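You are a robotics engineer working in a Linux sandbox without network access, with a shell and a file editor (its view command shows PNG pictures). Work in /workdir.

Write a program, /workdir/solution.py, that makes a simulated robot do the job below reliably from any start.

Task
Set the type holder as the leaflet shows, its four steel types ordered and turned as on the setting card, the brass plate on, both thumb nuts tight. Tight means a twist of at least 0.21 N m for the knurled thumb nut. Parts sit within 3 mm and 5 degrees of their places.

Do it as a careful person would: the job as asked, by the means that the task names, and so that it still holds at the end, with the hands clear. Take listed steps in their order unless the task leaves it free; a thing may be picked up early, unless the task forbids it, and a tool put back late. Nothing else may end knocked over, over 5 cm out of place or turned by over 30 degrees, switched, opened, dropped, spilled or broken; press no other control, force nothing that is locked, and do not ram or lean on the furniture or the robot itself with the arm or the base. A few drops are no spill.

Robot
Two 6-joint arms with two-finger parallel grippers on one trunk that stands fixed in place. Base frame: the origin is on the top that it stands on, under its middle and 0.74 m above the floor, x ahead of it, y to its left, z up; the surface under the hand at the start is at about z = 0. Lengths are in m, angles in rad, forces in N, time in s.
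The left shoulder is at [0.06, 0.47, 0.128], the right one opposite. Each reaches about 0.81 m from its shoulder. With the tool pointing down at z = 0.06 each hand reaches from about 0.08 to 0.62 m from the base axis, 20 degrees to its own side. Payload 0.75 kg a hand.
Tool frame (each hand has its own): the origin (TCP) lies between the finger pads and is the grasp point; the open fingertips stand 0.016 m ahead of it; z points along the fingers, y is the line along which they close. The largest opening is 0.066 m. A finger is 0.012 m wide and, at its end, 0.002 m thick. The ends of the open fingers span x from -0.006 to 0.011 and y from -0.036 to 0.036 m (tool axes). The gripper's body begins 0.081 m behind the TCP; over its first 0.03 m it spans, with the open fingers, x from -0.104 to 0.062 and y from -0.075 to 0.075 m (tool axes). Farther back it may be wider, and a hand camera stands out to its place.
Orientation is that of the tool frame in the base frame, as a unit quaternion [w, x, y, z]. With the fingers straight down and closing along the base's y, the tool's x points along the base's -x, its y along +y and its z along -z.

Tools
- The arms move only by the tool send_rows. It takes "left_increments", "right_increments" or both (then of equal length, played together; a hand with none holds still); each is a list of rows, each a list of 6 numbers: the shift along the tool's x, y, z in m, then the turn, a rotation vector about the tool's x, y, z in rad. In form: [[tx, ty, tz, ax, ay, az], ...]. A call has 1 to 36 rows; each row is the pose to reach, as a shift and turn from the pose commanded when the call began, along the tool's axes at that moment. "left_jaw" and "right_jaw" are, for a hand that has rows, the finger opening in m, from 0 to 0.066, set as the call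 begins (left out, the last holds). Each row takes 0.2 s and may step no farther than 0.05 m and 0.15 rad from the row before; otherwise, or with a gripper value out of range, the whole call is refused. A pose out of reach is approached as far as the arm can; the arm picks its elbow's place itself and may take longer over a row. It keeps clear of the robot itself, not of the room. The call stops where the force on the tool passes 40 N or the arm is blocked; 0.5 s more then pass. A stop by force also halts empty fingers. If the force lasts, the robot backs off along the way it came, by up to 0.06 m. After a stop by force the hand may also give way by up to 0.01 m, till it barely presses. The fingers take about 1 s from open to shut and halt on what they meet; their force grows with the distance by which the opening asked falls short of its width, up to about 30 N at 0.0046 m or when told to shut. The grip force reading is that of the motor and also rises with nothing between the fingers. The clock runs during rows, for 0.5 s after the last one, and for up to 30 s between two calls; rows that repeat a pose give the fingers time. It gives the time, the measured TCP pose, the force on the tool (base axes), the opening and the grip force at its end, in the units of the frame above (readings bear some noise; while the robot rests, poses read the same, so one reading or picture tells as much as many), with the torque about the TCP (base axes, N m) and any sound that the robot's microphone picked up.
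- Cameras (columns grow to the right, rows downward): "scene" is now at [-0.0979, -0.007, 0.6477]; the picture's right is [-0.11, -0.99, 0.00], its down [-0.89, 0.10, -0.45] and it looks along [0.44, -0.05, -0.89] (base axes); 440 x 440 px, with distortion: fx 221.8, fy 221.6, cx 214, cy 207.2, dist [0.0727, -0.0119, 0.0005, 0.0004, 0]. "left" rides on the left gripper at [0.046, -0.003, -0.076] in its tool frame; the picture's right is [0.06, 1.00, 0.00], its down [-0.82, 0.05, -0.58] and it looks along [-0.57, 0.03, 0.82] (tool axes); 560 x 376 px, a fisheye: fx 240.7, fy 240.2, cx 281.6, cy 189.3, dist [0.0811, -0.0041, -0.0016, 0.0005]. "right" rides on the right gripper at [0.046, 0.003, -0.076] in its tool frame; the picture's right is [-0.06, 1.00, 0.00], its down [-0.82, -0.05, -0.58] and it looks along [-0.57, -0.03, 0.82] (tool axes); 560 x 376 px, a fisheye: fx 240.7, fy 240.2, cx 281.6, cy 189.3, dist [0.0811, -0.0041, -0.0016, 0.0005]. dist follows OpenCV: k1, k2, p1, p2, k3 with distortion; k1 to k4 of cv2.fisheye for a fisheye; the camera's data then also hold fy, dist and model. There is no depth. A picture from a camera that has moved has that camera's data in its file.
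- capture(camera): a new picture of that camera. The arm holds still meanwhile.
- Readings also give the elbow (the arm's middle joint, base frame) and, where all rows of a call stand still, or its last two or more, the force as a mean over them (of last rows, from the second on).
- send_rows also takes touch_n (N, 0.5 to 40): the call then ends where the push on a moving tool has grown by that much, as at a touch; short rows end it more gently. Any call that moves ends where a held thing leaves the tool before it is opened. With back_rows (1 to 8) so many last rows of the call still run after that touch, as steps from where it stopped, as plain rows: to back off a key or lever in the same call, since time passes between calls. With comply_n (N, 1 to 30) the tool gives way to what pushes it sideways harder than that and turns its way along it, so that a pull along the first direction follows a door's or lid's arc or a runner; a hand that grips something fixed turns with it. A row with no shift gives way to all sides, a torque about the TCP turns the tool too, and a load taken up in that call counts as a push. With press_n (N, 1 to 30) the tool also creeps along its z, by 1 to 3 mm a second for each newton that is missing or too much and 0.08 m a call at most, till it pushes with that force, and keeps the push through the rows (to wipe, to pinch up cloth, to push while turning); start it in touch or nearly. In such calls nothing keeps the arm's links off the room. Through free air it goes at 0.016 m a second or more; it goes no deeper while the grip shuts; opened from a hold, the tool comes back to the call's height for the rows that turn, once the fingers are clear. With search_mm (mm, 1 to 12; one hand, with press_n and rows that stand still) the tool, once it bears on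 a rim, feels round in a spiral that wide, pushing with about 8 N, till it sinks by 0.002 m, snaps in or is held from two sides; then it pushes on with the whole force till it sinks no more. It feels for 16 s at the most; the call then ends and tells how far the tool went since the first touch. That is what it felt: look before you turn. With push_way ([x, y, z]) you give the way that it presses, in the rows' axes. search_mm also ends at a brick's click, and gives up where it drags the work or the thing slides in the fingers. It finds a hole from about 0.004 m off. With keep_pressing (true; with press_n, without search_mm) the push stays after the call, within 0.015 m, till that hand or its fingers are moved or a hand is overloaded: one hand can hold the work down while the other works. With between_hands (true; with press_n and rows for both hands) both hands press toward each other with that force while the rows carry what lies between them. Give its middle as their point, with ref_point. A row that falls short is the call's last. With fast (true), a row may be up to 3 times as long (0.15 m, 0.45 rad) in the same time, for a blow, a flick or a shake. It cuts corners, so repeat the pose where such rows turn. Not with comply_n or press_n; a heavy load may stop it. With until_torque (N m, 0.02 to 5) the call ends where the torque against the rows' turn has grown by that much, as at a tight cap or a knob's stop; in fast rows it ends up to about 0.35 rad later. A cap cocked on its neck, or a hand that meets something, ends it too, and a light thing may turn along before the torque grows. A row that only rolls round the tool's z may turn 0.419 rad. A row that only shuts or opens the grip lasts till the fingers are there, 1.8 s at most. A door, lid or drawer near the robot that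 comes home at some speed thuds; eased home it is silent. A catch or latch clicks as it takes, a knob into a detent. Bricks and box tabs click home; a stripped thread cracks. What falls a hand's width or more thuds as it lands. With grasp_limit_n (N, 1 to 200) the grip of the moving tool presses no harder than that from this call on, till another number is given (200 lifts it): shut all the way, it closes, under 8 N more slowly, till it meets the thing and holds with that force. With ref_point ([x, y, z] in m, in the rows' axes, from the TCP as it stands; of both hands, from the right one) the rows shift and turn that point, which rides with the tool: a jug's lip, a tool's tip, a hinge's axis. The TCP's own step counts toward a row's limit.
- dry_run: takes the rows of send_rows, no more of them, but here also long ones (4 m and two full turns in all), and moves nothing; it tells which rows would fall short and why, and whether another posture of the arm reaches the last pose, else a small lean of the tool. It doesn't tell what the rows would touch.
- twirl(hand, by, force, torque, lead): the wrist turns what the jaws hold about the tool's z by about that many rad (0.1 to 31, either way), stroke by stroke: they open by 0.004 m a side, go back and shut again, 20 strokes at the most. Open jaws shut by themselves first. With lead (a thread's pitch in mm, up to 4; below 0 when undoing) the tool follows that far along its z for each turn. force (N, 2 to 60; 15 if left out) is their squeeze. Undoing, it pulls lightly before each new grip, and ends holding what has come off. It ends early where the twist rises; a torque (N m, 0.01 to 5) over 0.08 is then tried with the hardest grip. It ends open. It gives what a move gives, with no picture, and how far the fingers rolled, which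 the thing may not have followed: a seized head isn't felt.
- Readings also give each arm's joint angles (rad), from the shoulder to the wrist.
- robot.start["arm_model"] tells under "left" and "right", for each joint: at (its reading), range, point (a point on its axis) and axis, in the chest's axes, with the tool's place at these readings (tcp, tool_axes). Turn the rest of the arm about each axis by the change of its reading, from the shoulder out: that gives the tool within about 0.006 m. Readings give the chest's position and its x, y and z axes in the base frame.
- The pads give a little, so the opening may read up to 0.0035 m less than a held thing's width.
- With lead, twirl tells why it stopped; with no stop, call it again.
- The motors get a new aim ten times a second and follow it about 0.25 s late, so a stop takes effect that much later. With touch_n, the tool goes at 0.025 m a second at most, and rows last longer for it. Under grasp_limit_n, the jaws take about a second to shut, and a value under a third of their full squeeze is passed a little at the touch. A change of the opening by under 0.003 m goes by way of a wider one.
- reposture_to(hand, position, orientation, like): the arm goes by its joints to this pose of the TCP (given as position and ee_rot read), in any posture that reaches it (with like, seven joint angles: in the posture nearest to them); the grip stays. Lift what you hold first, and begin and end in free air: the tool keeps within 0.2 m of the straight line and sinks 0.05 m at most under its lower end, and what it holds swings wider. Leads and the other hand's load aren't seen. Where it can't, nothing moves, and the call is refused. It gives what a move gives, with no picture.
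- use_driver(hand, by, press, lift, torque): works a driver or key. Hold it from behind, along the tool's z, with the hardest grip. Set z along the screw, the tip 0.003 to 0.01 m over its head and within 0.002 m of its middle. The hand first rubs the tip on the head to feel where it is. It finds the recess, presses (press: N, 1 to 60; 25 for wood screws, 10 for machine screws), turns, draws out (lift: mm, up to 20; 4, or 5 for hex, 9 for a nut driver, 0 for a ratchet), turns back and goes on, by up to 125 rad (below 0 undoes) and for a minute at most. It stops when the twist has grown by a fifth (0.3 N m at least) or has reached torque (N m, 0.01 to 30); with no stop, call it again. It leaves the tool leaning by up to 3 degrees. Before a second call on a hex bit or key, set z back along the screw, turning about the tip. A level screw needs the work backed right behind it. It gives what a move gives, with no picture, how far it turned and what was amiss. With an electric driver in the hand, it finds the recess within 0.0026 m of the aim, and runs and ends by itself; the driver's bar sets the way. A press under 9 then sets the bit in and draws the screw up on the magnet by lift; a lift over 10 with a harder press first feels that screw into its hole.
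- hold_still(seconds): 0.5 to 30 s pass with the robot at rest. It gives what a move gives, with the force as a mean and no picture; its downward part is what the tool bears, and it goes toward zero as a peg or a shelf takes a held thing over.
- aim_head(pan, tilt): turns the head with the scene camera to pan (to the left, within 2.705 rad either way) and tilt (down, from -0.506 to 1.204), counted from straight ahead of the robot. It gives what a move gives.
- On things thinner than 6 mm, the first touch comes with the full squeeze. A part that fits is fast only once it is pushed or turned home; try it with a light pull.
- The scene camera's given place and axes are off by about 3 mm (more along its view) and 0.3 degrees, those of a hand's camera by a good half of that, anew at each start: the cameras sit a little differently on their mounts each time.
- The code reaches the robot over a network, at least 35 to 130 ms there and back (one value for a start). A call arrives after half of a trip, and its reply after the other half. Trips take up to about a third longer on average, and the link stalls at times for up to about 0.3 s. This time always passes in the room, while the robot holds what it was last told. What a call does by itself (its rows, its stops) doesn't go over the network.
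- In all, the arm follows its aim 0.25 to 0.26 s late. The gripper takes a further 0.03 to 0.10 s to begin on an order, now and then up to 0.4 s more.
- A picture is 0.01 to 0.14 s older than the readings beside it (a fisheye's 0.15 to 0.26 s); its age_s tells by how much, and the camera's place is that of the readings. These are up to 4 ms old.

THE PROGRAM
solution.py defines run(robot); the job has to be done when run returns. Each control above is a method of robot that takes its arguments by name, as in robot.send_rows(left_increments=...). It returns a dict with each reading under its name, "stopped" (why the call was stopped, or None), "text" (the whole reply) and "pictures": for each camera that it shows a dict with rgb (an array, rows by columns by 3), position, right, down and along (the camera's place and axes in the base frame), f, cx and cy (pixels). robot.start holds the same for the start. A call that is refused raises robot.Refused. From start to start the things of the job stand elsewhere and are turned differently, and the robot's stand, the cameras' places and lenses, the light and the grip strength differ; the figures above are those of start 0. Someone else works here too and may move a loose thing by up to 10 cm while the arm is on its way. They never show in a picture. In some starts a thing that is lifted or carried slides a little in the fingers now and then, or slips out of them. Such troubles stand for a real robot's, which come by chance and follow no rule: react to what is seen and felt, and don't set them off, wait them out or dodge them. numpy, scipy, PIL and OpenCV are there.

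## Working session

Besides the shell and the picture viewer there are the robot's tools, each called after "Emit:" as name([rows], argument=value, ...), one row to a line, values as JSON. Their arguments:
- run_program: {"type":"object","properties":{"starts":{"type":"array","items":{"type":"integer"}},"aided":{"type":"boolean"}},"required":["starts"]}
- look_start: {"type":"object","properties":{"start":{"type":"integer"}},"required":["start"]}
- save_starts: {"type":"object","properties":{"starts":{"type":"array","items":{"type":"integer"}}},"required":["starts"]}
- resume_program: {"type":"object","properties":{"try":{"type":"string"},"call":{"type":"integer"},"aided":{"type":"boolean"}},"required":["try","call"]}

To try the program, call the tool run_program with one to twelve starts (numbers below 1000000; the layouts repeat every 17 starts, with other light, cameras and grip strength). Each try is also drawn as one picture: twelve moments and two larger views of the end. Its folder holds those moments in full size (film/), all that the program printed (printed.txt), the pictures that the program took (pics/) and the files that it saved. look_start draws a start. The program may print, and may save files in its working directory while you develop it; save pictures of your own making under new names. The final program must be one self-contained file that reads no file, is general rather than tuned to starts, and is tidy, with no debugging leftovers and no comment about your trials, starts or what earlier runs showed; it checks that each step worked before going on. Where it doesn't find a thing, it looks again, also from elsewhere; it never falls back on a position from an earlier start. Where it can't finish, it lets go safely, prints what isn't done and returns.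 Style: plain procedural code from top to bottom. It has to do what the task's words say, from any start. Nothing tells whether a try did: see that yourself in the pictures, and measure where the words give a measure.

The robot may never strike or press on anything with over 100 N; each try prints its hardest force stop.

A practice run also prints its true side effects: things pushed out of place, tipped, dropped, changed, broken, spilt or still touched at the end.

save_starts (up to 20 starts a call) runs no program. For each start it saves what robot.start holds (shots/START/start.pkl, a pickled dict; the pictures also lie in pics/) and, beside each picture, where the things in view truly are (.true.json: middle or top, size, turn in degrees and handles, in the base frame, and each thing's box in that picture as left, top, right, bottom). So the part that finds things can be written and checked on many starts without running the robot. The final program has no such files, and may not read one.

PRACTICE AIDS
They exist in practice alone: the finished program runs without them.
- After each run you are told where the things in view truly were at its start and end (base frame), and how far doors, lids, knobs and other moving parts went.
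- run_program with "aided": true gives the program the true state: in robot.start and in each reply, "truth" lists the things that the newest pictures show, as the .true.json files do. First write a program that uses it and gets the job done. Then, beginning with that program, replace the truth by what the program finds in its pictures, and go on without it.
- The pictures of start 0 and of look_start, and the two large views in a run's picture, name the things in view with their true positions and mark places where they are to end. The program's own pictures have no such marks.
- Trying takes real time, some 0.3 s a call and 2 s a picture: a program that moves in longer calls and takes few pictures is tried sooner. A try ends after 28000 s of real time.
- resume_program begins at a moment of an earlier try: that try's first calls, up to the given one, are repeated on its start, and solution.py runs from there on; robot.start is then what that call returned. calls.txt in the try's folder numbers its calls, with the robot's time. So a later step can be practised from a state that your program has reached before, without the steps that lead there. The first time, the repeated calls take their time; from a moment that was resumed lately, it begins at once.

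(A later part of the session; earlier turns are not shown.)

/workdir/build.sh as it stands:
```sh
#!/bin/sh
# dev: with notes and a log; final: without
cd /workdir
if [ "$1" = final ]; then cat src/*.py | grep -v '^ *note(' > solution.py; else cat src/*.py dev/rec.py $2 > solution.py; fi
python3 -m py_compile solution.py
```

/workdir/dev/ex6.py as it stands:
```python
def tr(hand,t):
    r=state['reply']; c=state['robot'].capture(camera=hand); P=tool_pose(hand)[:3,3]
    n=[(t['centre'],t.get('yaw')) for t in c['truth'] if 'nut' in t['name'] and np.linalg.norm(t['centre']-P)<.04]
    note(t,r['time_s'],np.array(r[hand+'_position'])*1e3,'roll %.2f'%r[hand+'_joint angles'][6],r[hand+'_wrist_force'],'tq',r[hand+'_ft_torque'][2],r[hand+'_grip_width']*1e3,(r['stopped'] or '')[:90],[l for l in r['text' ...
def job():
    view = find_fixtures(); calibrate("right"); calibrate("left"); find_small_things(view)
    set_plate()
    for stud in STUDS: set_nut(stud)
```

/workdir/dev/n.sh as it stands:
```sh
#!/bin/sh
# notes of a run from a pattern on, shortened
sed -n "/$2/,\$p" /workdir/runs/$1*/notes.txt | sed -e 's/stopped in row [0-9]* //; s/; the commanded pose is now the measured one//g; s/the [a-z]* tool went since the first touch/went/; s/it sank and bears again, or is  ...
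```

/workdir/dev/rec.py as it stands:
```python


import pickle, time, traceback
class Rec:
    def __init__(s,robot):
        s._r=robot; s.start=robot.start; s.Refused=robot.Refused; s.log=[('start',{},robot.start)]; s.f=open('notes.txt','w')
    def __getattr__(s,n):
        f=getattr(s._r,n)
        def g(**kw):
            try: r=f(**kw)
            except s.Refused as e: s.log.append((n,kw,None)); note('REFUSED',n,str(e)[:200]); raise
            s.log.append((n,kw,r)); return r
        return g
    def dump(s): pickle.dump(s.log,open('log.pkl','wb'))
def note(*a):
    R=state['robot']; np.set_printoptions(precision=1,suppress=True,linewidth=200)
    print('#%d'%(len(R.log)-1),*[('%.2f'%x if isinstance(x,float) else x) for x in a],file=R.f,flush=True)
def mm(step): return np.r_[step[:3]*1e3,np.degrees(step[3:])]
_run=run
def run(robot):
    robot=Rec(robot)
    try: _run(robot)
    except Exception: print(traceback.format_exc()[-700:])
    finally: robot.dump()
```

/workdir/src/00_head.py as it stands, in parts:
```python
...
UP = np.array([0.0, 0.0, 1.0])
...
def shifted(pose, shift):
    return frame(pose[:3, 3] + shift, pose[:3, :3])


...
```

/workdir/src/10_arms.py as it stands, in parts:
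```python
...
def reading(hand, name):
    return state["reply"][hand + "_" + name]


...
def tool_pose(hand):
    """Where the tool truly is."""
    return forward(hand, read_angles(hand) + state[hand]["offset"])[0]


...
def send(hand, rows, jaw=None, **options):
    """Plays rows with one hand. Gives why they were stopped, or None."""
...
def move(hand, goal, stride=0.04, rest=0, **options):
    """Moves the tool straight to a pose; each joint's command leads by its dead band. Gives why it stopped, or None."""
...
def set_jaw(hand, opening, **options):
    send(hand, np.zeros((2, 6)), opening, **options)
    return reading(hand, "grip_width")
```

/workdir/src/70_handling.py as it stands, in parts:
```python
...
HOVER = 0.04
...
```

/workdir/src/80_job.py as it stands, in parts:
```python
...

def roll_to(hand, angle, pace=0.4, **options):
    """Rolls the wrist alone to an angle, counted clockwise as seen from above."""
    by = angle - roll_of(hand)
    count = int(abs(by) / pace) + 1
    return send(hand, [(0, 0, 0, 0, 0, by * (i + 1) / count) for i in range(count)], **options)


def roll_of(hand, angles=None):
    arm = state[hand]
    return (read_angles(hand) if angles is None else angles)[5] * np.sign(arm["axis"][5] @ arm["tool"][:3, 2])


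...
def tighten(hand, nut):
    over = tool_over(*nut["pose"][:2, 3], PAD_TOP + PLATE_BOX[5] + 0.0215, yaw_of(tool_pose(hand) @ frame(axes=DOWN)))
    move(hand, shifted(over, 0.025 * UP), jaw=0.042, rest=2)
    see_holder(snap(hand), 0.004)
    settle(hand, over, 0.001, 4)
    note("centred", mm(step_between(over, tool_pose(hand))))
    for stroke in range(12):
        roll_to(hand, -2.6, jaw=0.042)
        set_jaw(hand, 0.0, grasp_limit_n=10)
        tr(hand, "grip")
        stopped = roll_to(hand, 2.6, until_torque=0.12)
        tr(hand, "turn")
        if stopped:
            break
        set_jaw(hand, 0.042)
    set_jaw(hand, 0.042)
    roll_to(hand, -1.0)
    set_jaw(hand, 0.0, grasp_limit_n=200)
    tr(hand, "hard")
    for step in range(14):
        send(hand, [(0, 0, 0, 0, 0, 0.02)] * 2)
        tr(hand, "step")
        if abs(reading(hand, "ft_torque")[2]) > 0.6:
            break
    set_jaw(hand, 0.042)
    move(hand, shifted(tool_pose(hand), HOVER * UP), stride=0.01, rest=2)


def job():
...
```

```bash
cd /workdir && dev/n.sh 015_start2 'take plate' 190 | grep -v 'in hand\|holder\|locate' | sed 's/(\[0.248, 0...., //'
```

```text
#41 take plate right direct 0.74 lean 0.30 [214. -141.2 14. ] [249.2 118.9 50. ]
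#51 shut plate right [0.2 -1.1 -0.7 0.3 -0.1 0.3] 31.80 32.70
#62 off [-0.4 0.1 27.1 -0.1 0.2 0.1]
#65 settled [-0.1 -1.7 25.7 -0.1 -0. 0.2]
#66 lowered [0.4 -0.3 21.4 0.3 -0.1 0. ] [-1.0, -1.4, -1.3]
#67 press 6 {'search_mm': 4} (right hand): SANK ['went: [-0.0007, -0.0013, -0.008]'] [-3.3, -9.1, -3.4]
#67 after [-1.1 -1.3 3.2 -0. 0.4 0.1] [-3.3, -9.1, -3.4]
#68 seen after [-0.9 -0.9 3.1 1.1 0.1 -0. ]
#71 take nut right direct 0.00 lean 0.00 [133.6 -135.8 0. ] [249.2 32.9 62. ]
#81 shut nut right [-1.4 0.2 0.2 0.2 -0. -0.1] 26.50 33.00
#92 off [-0.3 -1.2 15.7 -0.3 0.3 0.2]
#95 settled [-2.3 -1.4 12.1 -0.3 0.4 -0. ]
#96 lowered [-0.6 0.9 5.8 0.3 -0. -0. ] [-1.1, 1.0, 4.3]
#97 press 6 {'search_mm': 4} None ['went: [0.0001, 0.0002, -0.0011]'] [1.5, 10.0, 7.9]
#97 after [-1.7 1.1 -2. 1.6 0.5 1.3] [1.5, 10.0, 7.9]
#98 seen after [-1.9 2.2 -2.8 0.1 0.4 1.3]
#103 centred [-0. -0.3 0.3 -0.3 0.1 0.4]
#106 grip 152.20 [247.4 33.4 74.6] roll -2.59 [-0.5, -0.7, 0.0] tq 0.01 26.60 [] [0.07], -131.0)]
#108 turn 155.40 [249.5 34.4 74.9] roll 2.58 [2.1, 4.7, 0.0] tq 0.12 26.80 [] [0.069], -67.0)]
#112 grip 161.80 [247.3 33.8 75.2] roll -2.59 [2.0, 6.7, 0.3] tq 0.02 27.30 [] [0.069], -67.0)]
#114 turn 165.50 [249.1 34.9 76.5] roll 2.59 [2.1, 4.4, -0.4] tq 0.10 26.60 [] [0.068], -7.0)]
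#118 grip 172.20 [246.6 33.4 77.3] roll -2.60 [-1.7, -2.5, 0.2] tq -0.02 27.00 [] [0.068], -6.0)]
#120 turn 176.30 [249.4 34.1 77.5] roll 2.58 [0.1, -0.6, -0.4] tq 0.11 26.50 [] [0.067], 53.0)]
#124 grip 182.60 [248.3 34.7 79. ] roll -2.60 [0.8, 0.6, -0.5] tq -0.05 26.90 [] [0.067], 53.0)]
#126 turn 186.40 [249.1 34.9 78.6] roll 2.58 [0.8, 4.7, 1.1] tq 0.07 26.90 [] [0.066], 113.0)]
#130 grip 192.80 [246.9 33.6 78.8] roll -2.59 [0.0, 2.6, 0.5] tq -0.02 27.10 [] [0.066], 114.0)]
#132 turn 196.90 [249.5 34.3 78.8] roll 2.58 [2.2, 2.7, -0.3] tq 0.10 26.70 [] [0.066], 173.0)]
#136 grip 203.20 [247.3 34. 80.3] roll -2.60 [0.4, 3.5, 1.9] tq 0.02 26.90 [] [0.066], 172.0)]
#138 turn 207.10 [249.4 34.1 80.6] roll 2.58 [1.2, 2.8, -0.4] tq 0.10 26.80 [] [0.065], -128.0)]
#142 grip 213.40 [248.2 34.6 80.4] roll -2.59 [2.0, 6.3, -0.1] tq -0.01 26.90 [] [0.065], -128.0)]
#144 turn 217.70 [249. 34.9 80.3] roll 2.59 [2.8, 8.0, -0.3] tq 0.10 26.50 [] [0.064], -68.0)]
#148 grip 224.20 [248.2 34.3 81. ] roll -2.60 [3.5, 6.5, 1.8] tq -0.08 26.90 [] [0.064], -67.0)]
#150 turn 229.00 [234.2 39.6 81.6] roll 1.55 [-0.8, -2.9, -0.9] tq -0.07 12.20 (right hand): the held thing left the tool; the commanded pose is now th [] [0.064], 177.0)]
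#154 hard 234.30 [234.8 39.5 85.2] roll -1.00 [-1.0, -1.2, 3.8] tq -0.01 0.00 [] [0.064], -114.0)]
#156 step 235.30 [234.9 39.7 85.2] roll -0.98 [0.2, 1.6, 4.5] tq 0.01 0.00 [] [0.064], -114.0)]
#158 step 236.30 [234.9 39.9 85.2] roll -0.96 [1.1, 3.5, 6.3] tq 0.06 0.00 [] [0.064], -115.0)]
#160 step 237.40 [235.1 40. 85.3] roll -0.95 [-0.5, -3.3, 1.7] tq 0.06 0.00 [] [0.064], -115.0)]
#162 step 238.40 [235.2 39.9 85.3] roll -0.93 [-0.8, -3.1, 0.8] tq 0.07 0.00 [] [0.064], -115.0)]
#164 step 239.50 [234.6 39.4 85.3] roll -0.91 [-1.4, -4.3, 0.4] tq 0.07 0.00 [] [0.064], -115.0)]
#166 step 240.50 [234.8 39.7 85.2] roll -0.88 [-1.9, -2.7, 2.4] tq 0.06 0.00 [] [0.064], -116.0)]
#168 step 241.50 [234.9 39.6 85.3] roll -0.86 [-2.4, -3.4, 1.5] tq 0.09 0.00 [] [0.064], -116.0)]
#170 step 242.60 [235.1 39.6 85.2] roll -0.84 [-0.3, -1.4, 2.0] tq 0.07 0.00 [] [0.064], -116.0)]
#172 step 243.60 [235.3 39.6 85.3] roll -0.82 [-0.6, -1.7, 1.3] tq 0.10 0.00 [] [0.064], -116.0)]
#174 step 244.60 [234.8 39.2 85.3] roll -0.81 [-1.8, -5.1, 0.8] tq 0.06 0.00 [] [0.064], -116.0)]
#176 step 245.60 [235.1 39.9 85.3] roll -0.78 [0.2, 2.5, 3.9] tq 0.08 0.00 [] [0.064], -116.0)]
#178 step 246.60 [235.3 39.9 85.2] roll -0.76 [-0.8, -0.7, 2.7] tq 0.03 0.00 [] [0.064], -116.0)]
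#180 step 247.60 [235.5 39.9 85.5] roll -0.74 [2.0, 5.0, 4.5] tq 0.07 0.00 [] [0.064], -116.0)]
#182 step 248.70 [235.6 39.9 85.5] roll -0.73 [1.3, 0.9, 2.6] tq 0.09 0.00 [] [0.064], -116.0)]
#184 take nut right relay 0.01 lean 0.00 [273.7 -184.7 0. ] [150. -30. 0.]
#195 shut nut right [0.8 -0.5 -0.4 0.1 -0. 0. ] 26.20 32.80
#204 press 2 {} None [] [0.1, -0.1, 6.5]
#204 put down [0.6 0.1 0.5 0.2 0.2 0.1]
#206 take nut left direct 0.00 lean 0.00 [150.6 -29.9 0. ] [249.1 204.9 62. ]
#220 shut nut left [0.8 0.9 -0.5 0.1 0.3 -0.2] 26.50 32.50
#230 off [0.6 0.3 14.9 -0.1 0.2 -0.2]
#231 settled [0.1 -0.1 10.9 -0.2 0. -0.2]
#232 lowered [0.5 -1.2 2. -0.4 -0.3 0.1] [2.8, -1.6, 1.8]
#233 after [0.4 -1.1 0.1 -0.3 -0.1 0.3] [1.3, -3.3, 1.7]
#234 seen after [0.5 -1.1 -0.1 -0.3 -0.2 0.2]
#239 centred [0.5 0. -0.7 -0.2 -0.3 0. ]
#242 grip 345.20 [246.1 206.7 76.2] roll 2.59 [0.2, 0.0, 4.3] tq 0.00 26.70 [] [0.07], -46.0)]
#244 turn 350.60 [245.5 205.7 75.8] roll -2.59 [-0.5, -0.8, 3.7] tq 0.09 26.80 [] [0.069], 23.0)]
#248 grip 356.90 [246. 206.4 75.1] roll 2.59 [-0.5, 0.7, -0.6] tq 0.05 26.70 [] [0.069], 23.0)]
#250 turn 361.10 [245.4 205.5 75. ] roll -2.58 [0.1, -1.7, 0.4] tq 0.15 26.60 [] [0.068], 85.0)]
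#254 grip 367.60 [245.9 206.8 74.6] roll 2.59 [2.2, -2.8, 1.8] tq 0.02 26.90 [] [0.068], 85.0)]
#256 turn 370.90 [245.5 205.3 74.6] roll -2.58 [0.3, -1.4, 0.3] tq 0.08 27.00 [] [0.067], 145.0)]
#260 grip 377.40 [245.8 206.8 74.3] roll 2.59 [1.0, -2.8, 2.3] tq 0.02 27.20 [] [0.067], 145.0)]
#262 turn 381.40 [245.7 205.3 74.3] roll -2.59 [0.0, -0.9, 0.6] tq 0.12 26.80 [] [0.066], -156.0)]
#266 grip 387.70 [245.9 207.1 74.1] roll 2.59 [0.7, 0.6, 1.6] tq 0.03 27.10 [] [0.066], -156.0)]
#268 turn 391.80 [245.5 205.5 74.2] roll -2.58 [1.3, -1.6, -0.3] tq 0.10 26.80 [] [0.065], -96.0)]
#272 grip 398.10 [245.7 206.9 74.3] roll 2.59 [1.4, -1.3, -0.8] tq 0.00 27.10 [] [0.065], -96.0)]
#274 turn 402.30 [245.6 205.4 74.4] roll -2.59 [0.5, -3.1, 0.3] tq 0.14 26.70 [] [0.065], -36.0)]
#278 grip 408.70 [246. 206.9 74.5] roll 2.59 [1.7, -2.6, 0.2] tq 0.01 27.20 [] [0.065], -36.0)]
#280 turn 413.90 [245.8 205.5 74.2] roll -2.59 [0.5, 0.2, -0.2] tq 0.11 26.90 [] [0.064], 24.0)]
#284 grip 420.50 [246. 206.7 74. ] roll 2.59 [1.6, -2.1, 2.4] tq 0.07 27.00 [] [0.064], 24.0)]
#286 turn 425.90 [261.9 206.2 77. ] roll -2.17 [1.8, -0.3, 0.4] tq -0.06 17.20 (left hand): the torque grew by the amount asked; the commanded pose is [] [0.064], -60.0)]
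#290 hard 430.50 [255. 233.8 74.5] roll -0.20 [-1.7, 1.3, -0.3] tq 0.10 0.10 [] [0.064], -58.0)]
#292 step 431.50 [255.1 233.5 73.9] roll -0.21 [-1.9, 1.7, 0.0] tq 0.06 0.10 [] [0.064], -58.0)]
#294 step 432.60 [255.3 233.1 74. ] roll -0.24 [-1.6, 1.2, -0.7] tq 0.05 0.10 [] [0.064], -58.0)]
#296 step 433.60 [255.3 233. 74. ] roll -0.26 [-2.5, 1.4, 0.2] tq 0.04 0.10 [] [0.064], -58.0)]
#298 step 434.60 [255.9 233.4 73.8] roll -0.28 [-1.9, 0.1, 0.9] tq 0.04 0.10 [] [0.064], -58.0)]
#300 step 435.60 [255.6 233.1 73.9] roll -0.29 [-0.8, 0.1, -0.2] tq 0.06 0.10 [] [0.064], -58.0)]
#302 step 436.60 [255.4 234.1 74.1] roll -0.31 [-2.5, 2.1, -1.1] tq 0.04 0.10 [] [0.064], -58.0)]
#304 step 437.60 [255.8 233.3 74.1] roll -0.33 [-2.3, 1.3, 0.0] tq 0.05 0.10 [] [0.064], -58.0)]
#306 step 438.70 [255.6 233. 74.1] roll -0.36 [-1.5, 0.5, 0.2] tq 0.06 0.10 [] [0.064], -58.0)]
#308 step 439.70 [256.3 232.9 74. ] roll -0.38 [-1.5, 1.5, -0.3] tq 0.01 0.10 [] [0.064], -58.0)]
#310 step 440.70 [255.9 233. 74.1] roll -0.40 [-0.5, 0.2, -0.1] tq 0.08 0.10 [] [0.064], -58.0)]
#312 step 441.80 [256.4 232.8 74.1] roll -0.42 [0.5, 0.3, 0.6] tq 0.07 0.10 [] [0.064], -58.0)]
#314 step 442.80 [256. 233.4 74.2] roll -0.43 [-1.4, 1.3, 0.2] tq 0.10 0.10 [] [0.064], -58.0)]
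#316 step 443.80 [255.9 233.2 74.2] roll -0.46 [-0.5, 0.1, 0.5] tq 0.03 0.10 [] [0.064], -58.0)]
#318 step 444.80 [256.2 232.7 74.2] roll -0.48 [-1.9, 0.7, 0.8] tq 0.05 0.10 [] [0.064], -58.0)]
```

```bash
cd /workdir && python3 - <<'EOF'
s=open('src/80_job.py').read()
a=s.index('def roll_to'); b=s.index('def roll_of')
s=s[:a]+'''def roll_to(hand, angle, pace=0.4, sink=0.0, **options):
    """Rolls the wrist to an angle, counted clockwise as seen from above. Gives why it stopped, or None."""
    by = angle - roll_of(hand)
    count = int(abs(by) / pace) + 1
    for rows in np.array_split(np.arange(count), count // 36 + 1):
        stopped = send(hand, [np.array((0, 0, sink, 0, 0, by)) * (i + 1) / count for i in range(len(rows))], **options)
        if stopped:
            return stopped
    return None


'''+s[b:]
a=s.index('    for stroke in range(12)'); b=s.index('def job')
s=s[:a]+'''    for stroke in range(12):
        roll_to(hand, -2.6, sink=0.7 * (tool_pose(hand)[2, 3] - over[2, 3]))
        set_jaw(hand, 0.0)
        stopped = roll_to(hand, 2.6, 0.08, until_torque=0.12)
        tr(hand, "turn")
        if stopped:
            break
        set_jaw(hand, 0.042)
    for step in range(14):
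        send(hand, [(0, 0, 0, 0, 0, 0.02)] * 4)
        tr(hand, "step")
        if abs(reading(hand, "ft_torque")[2]) > 0.6:
            break
    for step in range(5):
        send(hand, [(0, 0, 0, 0, 0, -0.02)] * 4)
        tr(hand, "back")
    set_jaw(hand, 0.042)
    tr(hand, "open")
    move(hand, shifted(tool_pose(hand), HOVER * UP), stride=0.01, rest=2)


'''+s[b:]
open('src/80_job.py','w').write(s)
s=open('dev/ex6.py').read()
s=s.replace("'roll %.2f'","'roll %.3f'").replace("[(t['centre'],t.get('yaw'))","[(t['centre'][2],t.get('yaw'))").replace("r['time_s'],np","np").replace("[:90]","[20:60]")
open('dev/ex6.py','w').write(s)
EOF
./build.sh dev dev/ex6.py
```

```text
(no output)
```

Emit:
run_program(starts=[2], aided=true)

```text
start 2: the program ran to its end; ended at 636 s after 338 calls; force stops 0; side effects: none; picture: runs/016_start2/film.png
truly, at the start (base frame, m): steel type middle [0.157, 0.091, 0.021], turned -68.0 degrees; steel type middle [0.348, 0.159, 0.021], turned -179.0 degrees; steel type middle [0.085, 0.223, 0.021], turned 44.0 degrees; steel type middle [0.274, 0.516, 0.021], turned 60.0 degrees; brass retaining plate middle [0.213, -0.14, 0.017], turned -90.0 degrees; knurled thumb nut middle [0.131, -0.14, 0.008], turned -102.0 degrees; knurled thumb nut middle [0.273, -0.186, 0.008], turned -81.0 degrees; type holder leaflet middle [0.462, -0.129, 0.133], turned -99.0 degrees; setting card middle [0.538, 0.3, 0.089], turned -91.0 degrees
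truly, at the end (base frame, m): steel type middle [0.157, 0.091, 0.021], turned -68.0 degrees; steel type middle [0.348, 0.159, 0.021], turned -179.0 degrees; steel type middle [0.085, 0.223, 0.021], turned 44.0 degrees; steel type middle [0.274, 0.516, 0.021], turned 60.0 degrees; brass retaining plate middle [0.249, 0.12, 0.053], turned -90.0 degrees; knurled thumb nut middle [0.248, 0.035, 0.064], turned -153.0 degrees; knurled thumb nut middle [0.248, 0.205, 0.064], turned -45.0 degrees; setting card middle [0.538, 0.3, 0.089], turned -91.0 degrees; type holder leaflet middle [0.462, -0.129, 0.133], turned -99.0 degrees
```

```bash
cd /workdir && dev/n.sh 016_start2 'take plate' 190 | grep 'turn\|step\|back\|open\|centred'
```

```text
#106 centred [-0.8 0.3 -2.9 0. -0.3 0.2]
#111 turn [249. 38.2 79. ] roll 2.581 [-1.0, 0.6, -0.3] tq 0.13 26.20 [] [(0.069, -70.0)]
#117 turn [248.5 39.3 79.6] roll 2.580 [-2.5, -2.5, -0.6] tq 0.11 26.00 [] [(0.068, -6.0)]
#123 turn [248.4 40.3 77.6] roll 2.587 [1.0, 5.2, 0.8] tq 0.07 26.00 [] [(0.067, 61.0)]
#129 turn [248.5 39.5 75.8] roll 2.585 [-0.5, 2.5, -0.1] tq 0.06 25.80 [] [(0.066, 124.0)]
#135 turn [248.8 38.7 74.8] roll 2.585 [0.0, 4.0, 0.7] tq 0.11 26.10 [] [(0.066, -172.0)]
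#141 turn [249. 38. 74.] roll 2.580 [-1.0, 3.4, -0.1] tq 0.11 26.40 [] [(0.065, -105.0)]
#147 turn [249. 38.9 74. ] roll 2.585 [-2.8, -5.5, -2.3] tq 0.07 26.20 [] [(0.064, -40.0)]
#152 turn [250.9 31.9 76. ] roll -0.815 [-0.8, 0.2, 0.2] tq -0.16 26.40 ight hand): the torque grew by the amoun [] [(0.064, -142.0)]
#154 step [250.9 31.9 76. ] roll -0.815 [0.2, 0.0, -0.9] tq 0.10 26.40 [] [(0.064, -142.0)]
#156 step [250.8 31.9 76. ] roll -0.794 [-2.2, -6.1, -0.7] tq 0.19 26.40 [] [(0.064, -143.0)]
#158 step [250.8 31.9 76. ] roll -0.777 [-2.2, -6.1, -0.1] tq 0.18 26.40 [] [(0.064, -144.0)]
#160 step [250.7 31.9 76. ] roll -0.750 [0.0, -2.8, 0.2] tq 0.20 26.40 [] [(0.064, -145.0)]
#162 step [250.6 31.9 76. ] roll -0.735 [-0.6, -0.9, 0.0] tq 0.20 26.40 [] [(0.064, -146.0)]
#164 step [250.6 31.8 76. ] roll -0.714 [-0.4, 0.3, -0.3] tq 0.22 26.40 [] [(0.064, -147.0)]
#166 step [250.5 31.8 76. ] roll -0.698 [0.9, -0.5, -0.4] tq 0.24 26.40 [] [(0.064, -148.0)]
#168 step [250.4 31.8 76. ] roll -0.674 [0.0, -1.0, 0.1] tq 0.25 26.40 [] [(0.064, -150.0)]
#170 step [250.4 31.8 76. ] roll -0.656 [0.0, -0.1, 0.4] tq 0.30 26.40 [] [(0.064, -150.0)]
#172 step [250.2 32. 76.1] roll -0.637 [-2.0, -6.5, -0.3] tq 0.27 26.40 [] [(0.064, -152.0)]
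#174 step [250.1 32. 76.1] roll -0.614 [0.0, -1.8, -0.3] tq 0.23 26.40 [] [(0.064, -153.0)]
#176 step [250.1 31.9 76.1] roll -0.599 [-1.7, -7.4, 0.4] tq 0.28 26.40 [] [(0.064, -153.0)]
#178 step [250. 32.1 76.1] roll -0.576 [2.6, 3.5, 2.0] tq 0.28 26.40 [] [(0.064, -154.0)]
#180 step [250. 32.1 76.1] roll -0.553 [-2.6, -8.6, 0.6] tq 0.32 26.40 [] [(0.064, -155.0)]
#182 back [250. 32.1 76.1] roll -0.555 [-2.3, -7.2, 0.2] tq -0.14 26.40 [] [(0.064, -155.0)]
#184 back [250. 32.1 76.1] roll -0.572 [-3.9, -6.4, 0.4] tq -0.22 26.40 [] [(0.064, -154.0)]
#186 back [250. 32. 76.2] roll -0.590 [-3.0, -7.2, 0.4] tq -0.23 26.40 [] [(0.064, -154.0)]
#188 back [250. 32.1 76.1] roll -0.607 [1.8, 4.4, 5.4] tq -0.21 26.40 [] [(0.064, -154.0)]
#190 back [250.1 32.1 76.1] roll -0.632 [1.2, 0.9, 0.3] tq -0.20 26.40 [] [(0.064, -153.0)]
#192 open [250.1 32.1 76.1] roll -0.635 [-0.2, 0.8, 0.4] tq -0.06 42.20 [] [(0.064, -153.0)]
#251 centred [0.1 -0.6 -0.3 -0.1 0.1 0. ]
#256 turn [245.7 205.1 75.1] roll -2.597 [-1.0, -0.2, 1.3] tq 0.07 25.90 [] [(0.069, 52.0)]
#262 turn [245.2 205.5 74.9] roll -2.580 [-1.3, -1.9, 0.5] tq 0.09 26.40 [] [(0.068, 115.0)]
#268 turn [244.6 205.6 75.8] roll -2.594 [0.8, -2.9, 0.2] tq 0.12 26.00 [] [(0.067, 175.0)]
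#274 turn [244.1 205.7 76.2] roll -2.592 [-2.2, -1.6, 0.2] tq 0.10 26.40 [] [(0.066, -126.0)]
#280 turn [243.9 205.8 77. ] roll -2.587 [-1.4, -1.3, -0.4] tq 0.15 26.30 [] [(0.065, -66.0)]
#286 turn [244.8 205.4 77.7] roll -2.590 [-2.5, -2.5, -0.7] tq 0.11 26.40 [] [(0.065, -6.0)]
#292 turn [244.5 205.4 77.8] roll -2.592 [-1.0, -2.1, 0.6] tq 0.13 26.50 [] [(0.064, 54.0)]
#297 turn [247.7 205.3 77.9] roll 1.101 [0.6, 1.4, 0.5] tq -0.25 26.30 eft hand): the torque grew by the amount [] [(0.064, -33.0)]
#299 step [247.8 205.3 77.9] roll 1.103 [0.1, 1.1, 1.3] tq 0.00 26.30 [] [(0.064, -33.0)]
#301 step [247.8 205.3 77.9] roll 1.086 [-0.9, 0.9, 1.0] tq 0.13 26.30 [] [(0.064, -34.0)]
#303 step [247.8 205.3 77.9] roll 1.066 [-1.1, 1.1, 0.3] tq 0.19 26.20 [] [(0.064, -35.0)]
#305 step [247.8 205.2 77.9] roll 1.056 [-0.4, -0.8, 3.3] tq 0.24 26.20 [] [(0.064, -36.0)]
#307 step [247.8 205.2 77.9] roll 1.035 [0.8, -2.1, 3.2] tq 0.25 26.20 [] [(0.064, -37.0)]
#309 step [247.8 205.2 77.9] roll 1.007 [-0.1, -1.5, 0.3] tq 0.23 26.20 [] [(0.064, -38.0)]
#311 step [247.8 205.2 77.9] roll 0.995 [-1.9, 1.5, 0.6] tq 0.33 26.20 [] [(0.064, -39.0)]
#313 step [247.8 205.2 77.9] roll 0.969 [-1.2, -0.2, 0.1] tq 0.32 26.20 [] [(0.064, -40.0)]
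#315 step [247.8 205.1 77.9] roll 0.958 [-2.4, 1.6, 2.2] tq 0.32 26.20 [] [(0.064, -41.0)]
#317 step [247.9 205.1 77.9] roll 0.927 [-0.8, -1.6, 2.6] tq 0.27 26.20 [] [(0.064, -42.0)]
#319 step [247.9 205.1 77.9] roll 0.916 [-1.8, 1.1, 0.0] tq 0.38 26.20 [] [(0.064, -43.0)]
#321 step [247.9 205.1 77.9] roll 0.899 [-1.7, 1.4, 0.3] tq 0.40 26.20 [] [(0.064, -44.0)]
#323 step [247.9 205. 77.9] roll 0.866 [-2.3, 0.1, 0.9] tq 0.35 26.20 [] [(0.064, -45.0)]
#325 step [248. 205. 77.9] roll 0.857 [0.1, -0.6, -0.1] tq 0.40 26.20 [] [(0.064, -46.0)]
#327 back [248. 205. 77.9] roll 0.855 [-0.2, -0.2, -0.9] tq 0.05 26.20 [] [(0.064, -46.0)]
#329 back [248. 205. 77.9] roll 0.862 [0.0, 0.8, -0.1] tq -0.21 26.20 [] [(0.064, -46.0)]
#331 back [247.8 205. 77.9] roll 0.881 [-1.2, 2.1, 0.6] tq -0.19 26.20 [] [(0.064, -46.0)]
#333 back [247.8 205.1 77.9] roll 0.908 [-0.3, 1.3, -0.5] tq -0.23 26.20 [] [(0.064, -45.0)]
#335 back [247.6 205.1 77.9] roll 0.923 [-0.4, 0.8, 0.4] tq -0.24 26.20 [] [(0.064, -45.0)]
#337 open [247.3 204.5 77.8] roll 0.930 [1.5, -1.6, 0.6] tq -0.09 42.70 [] [(0.064, -45.0)]
```

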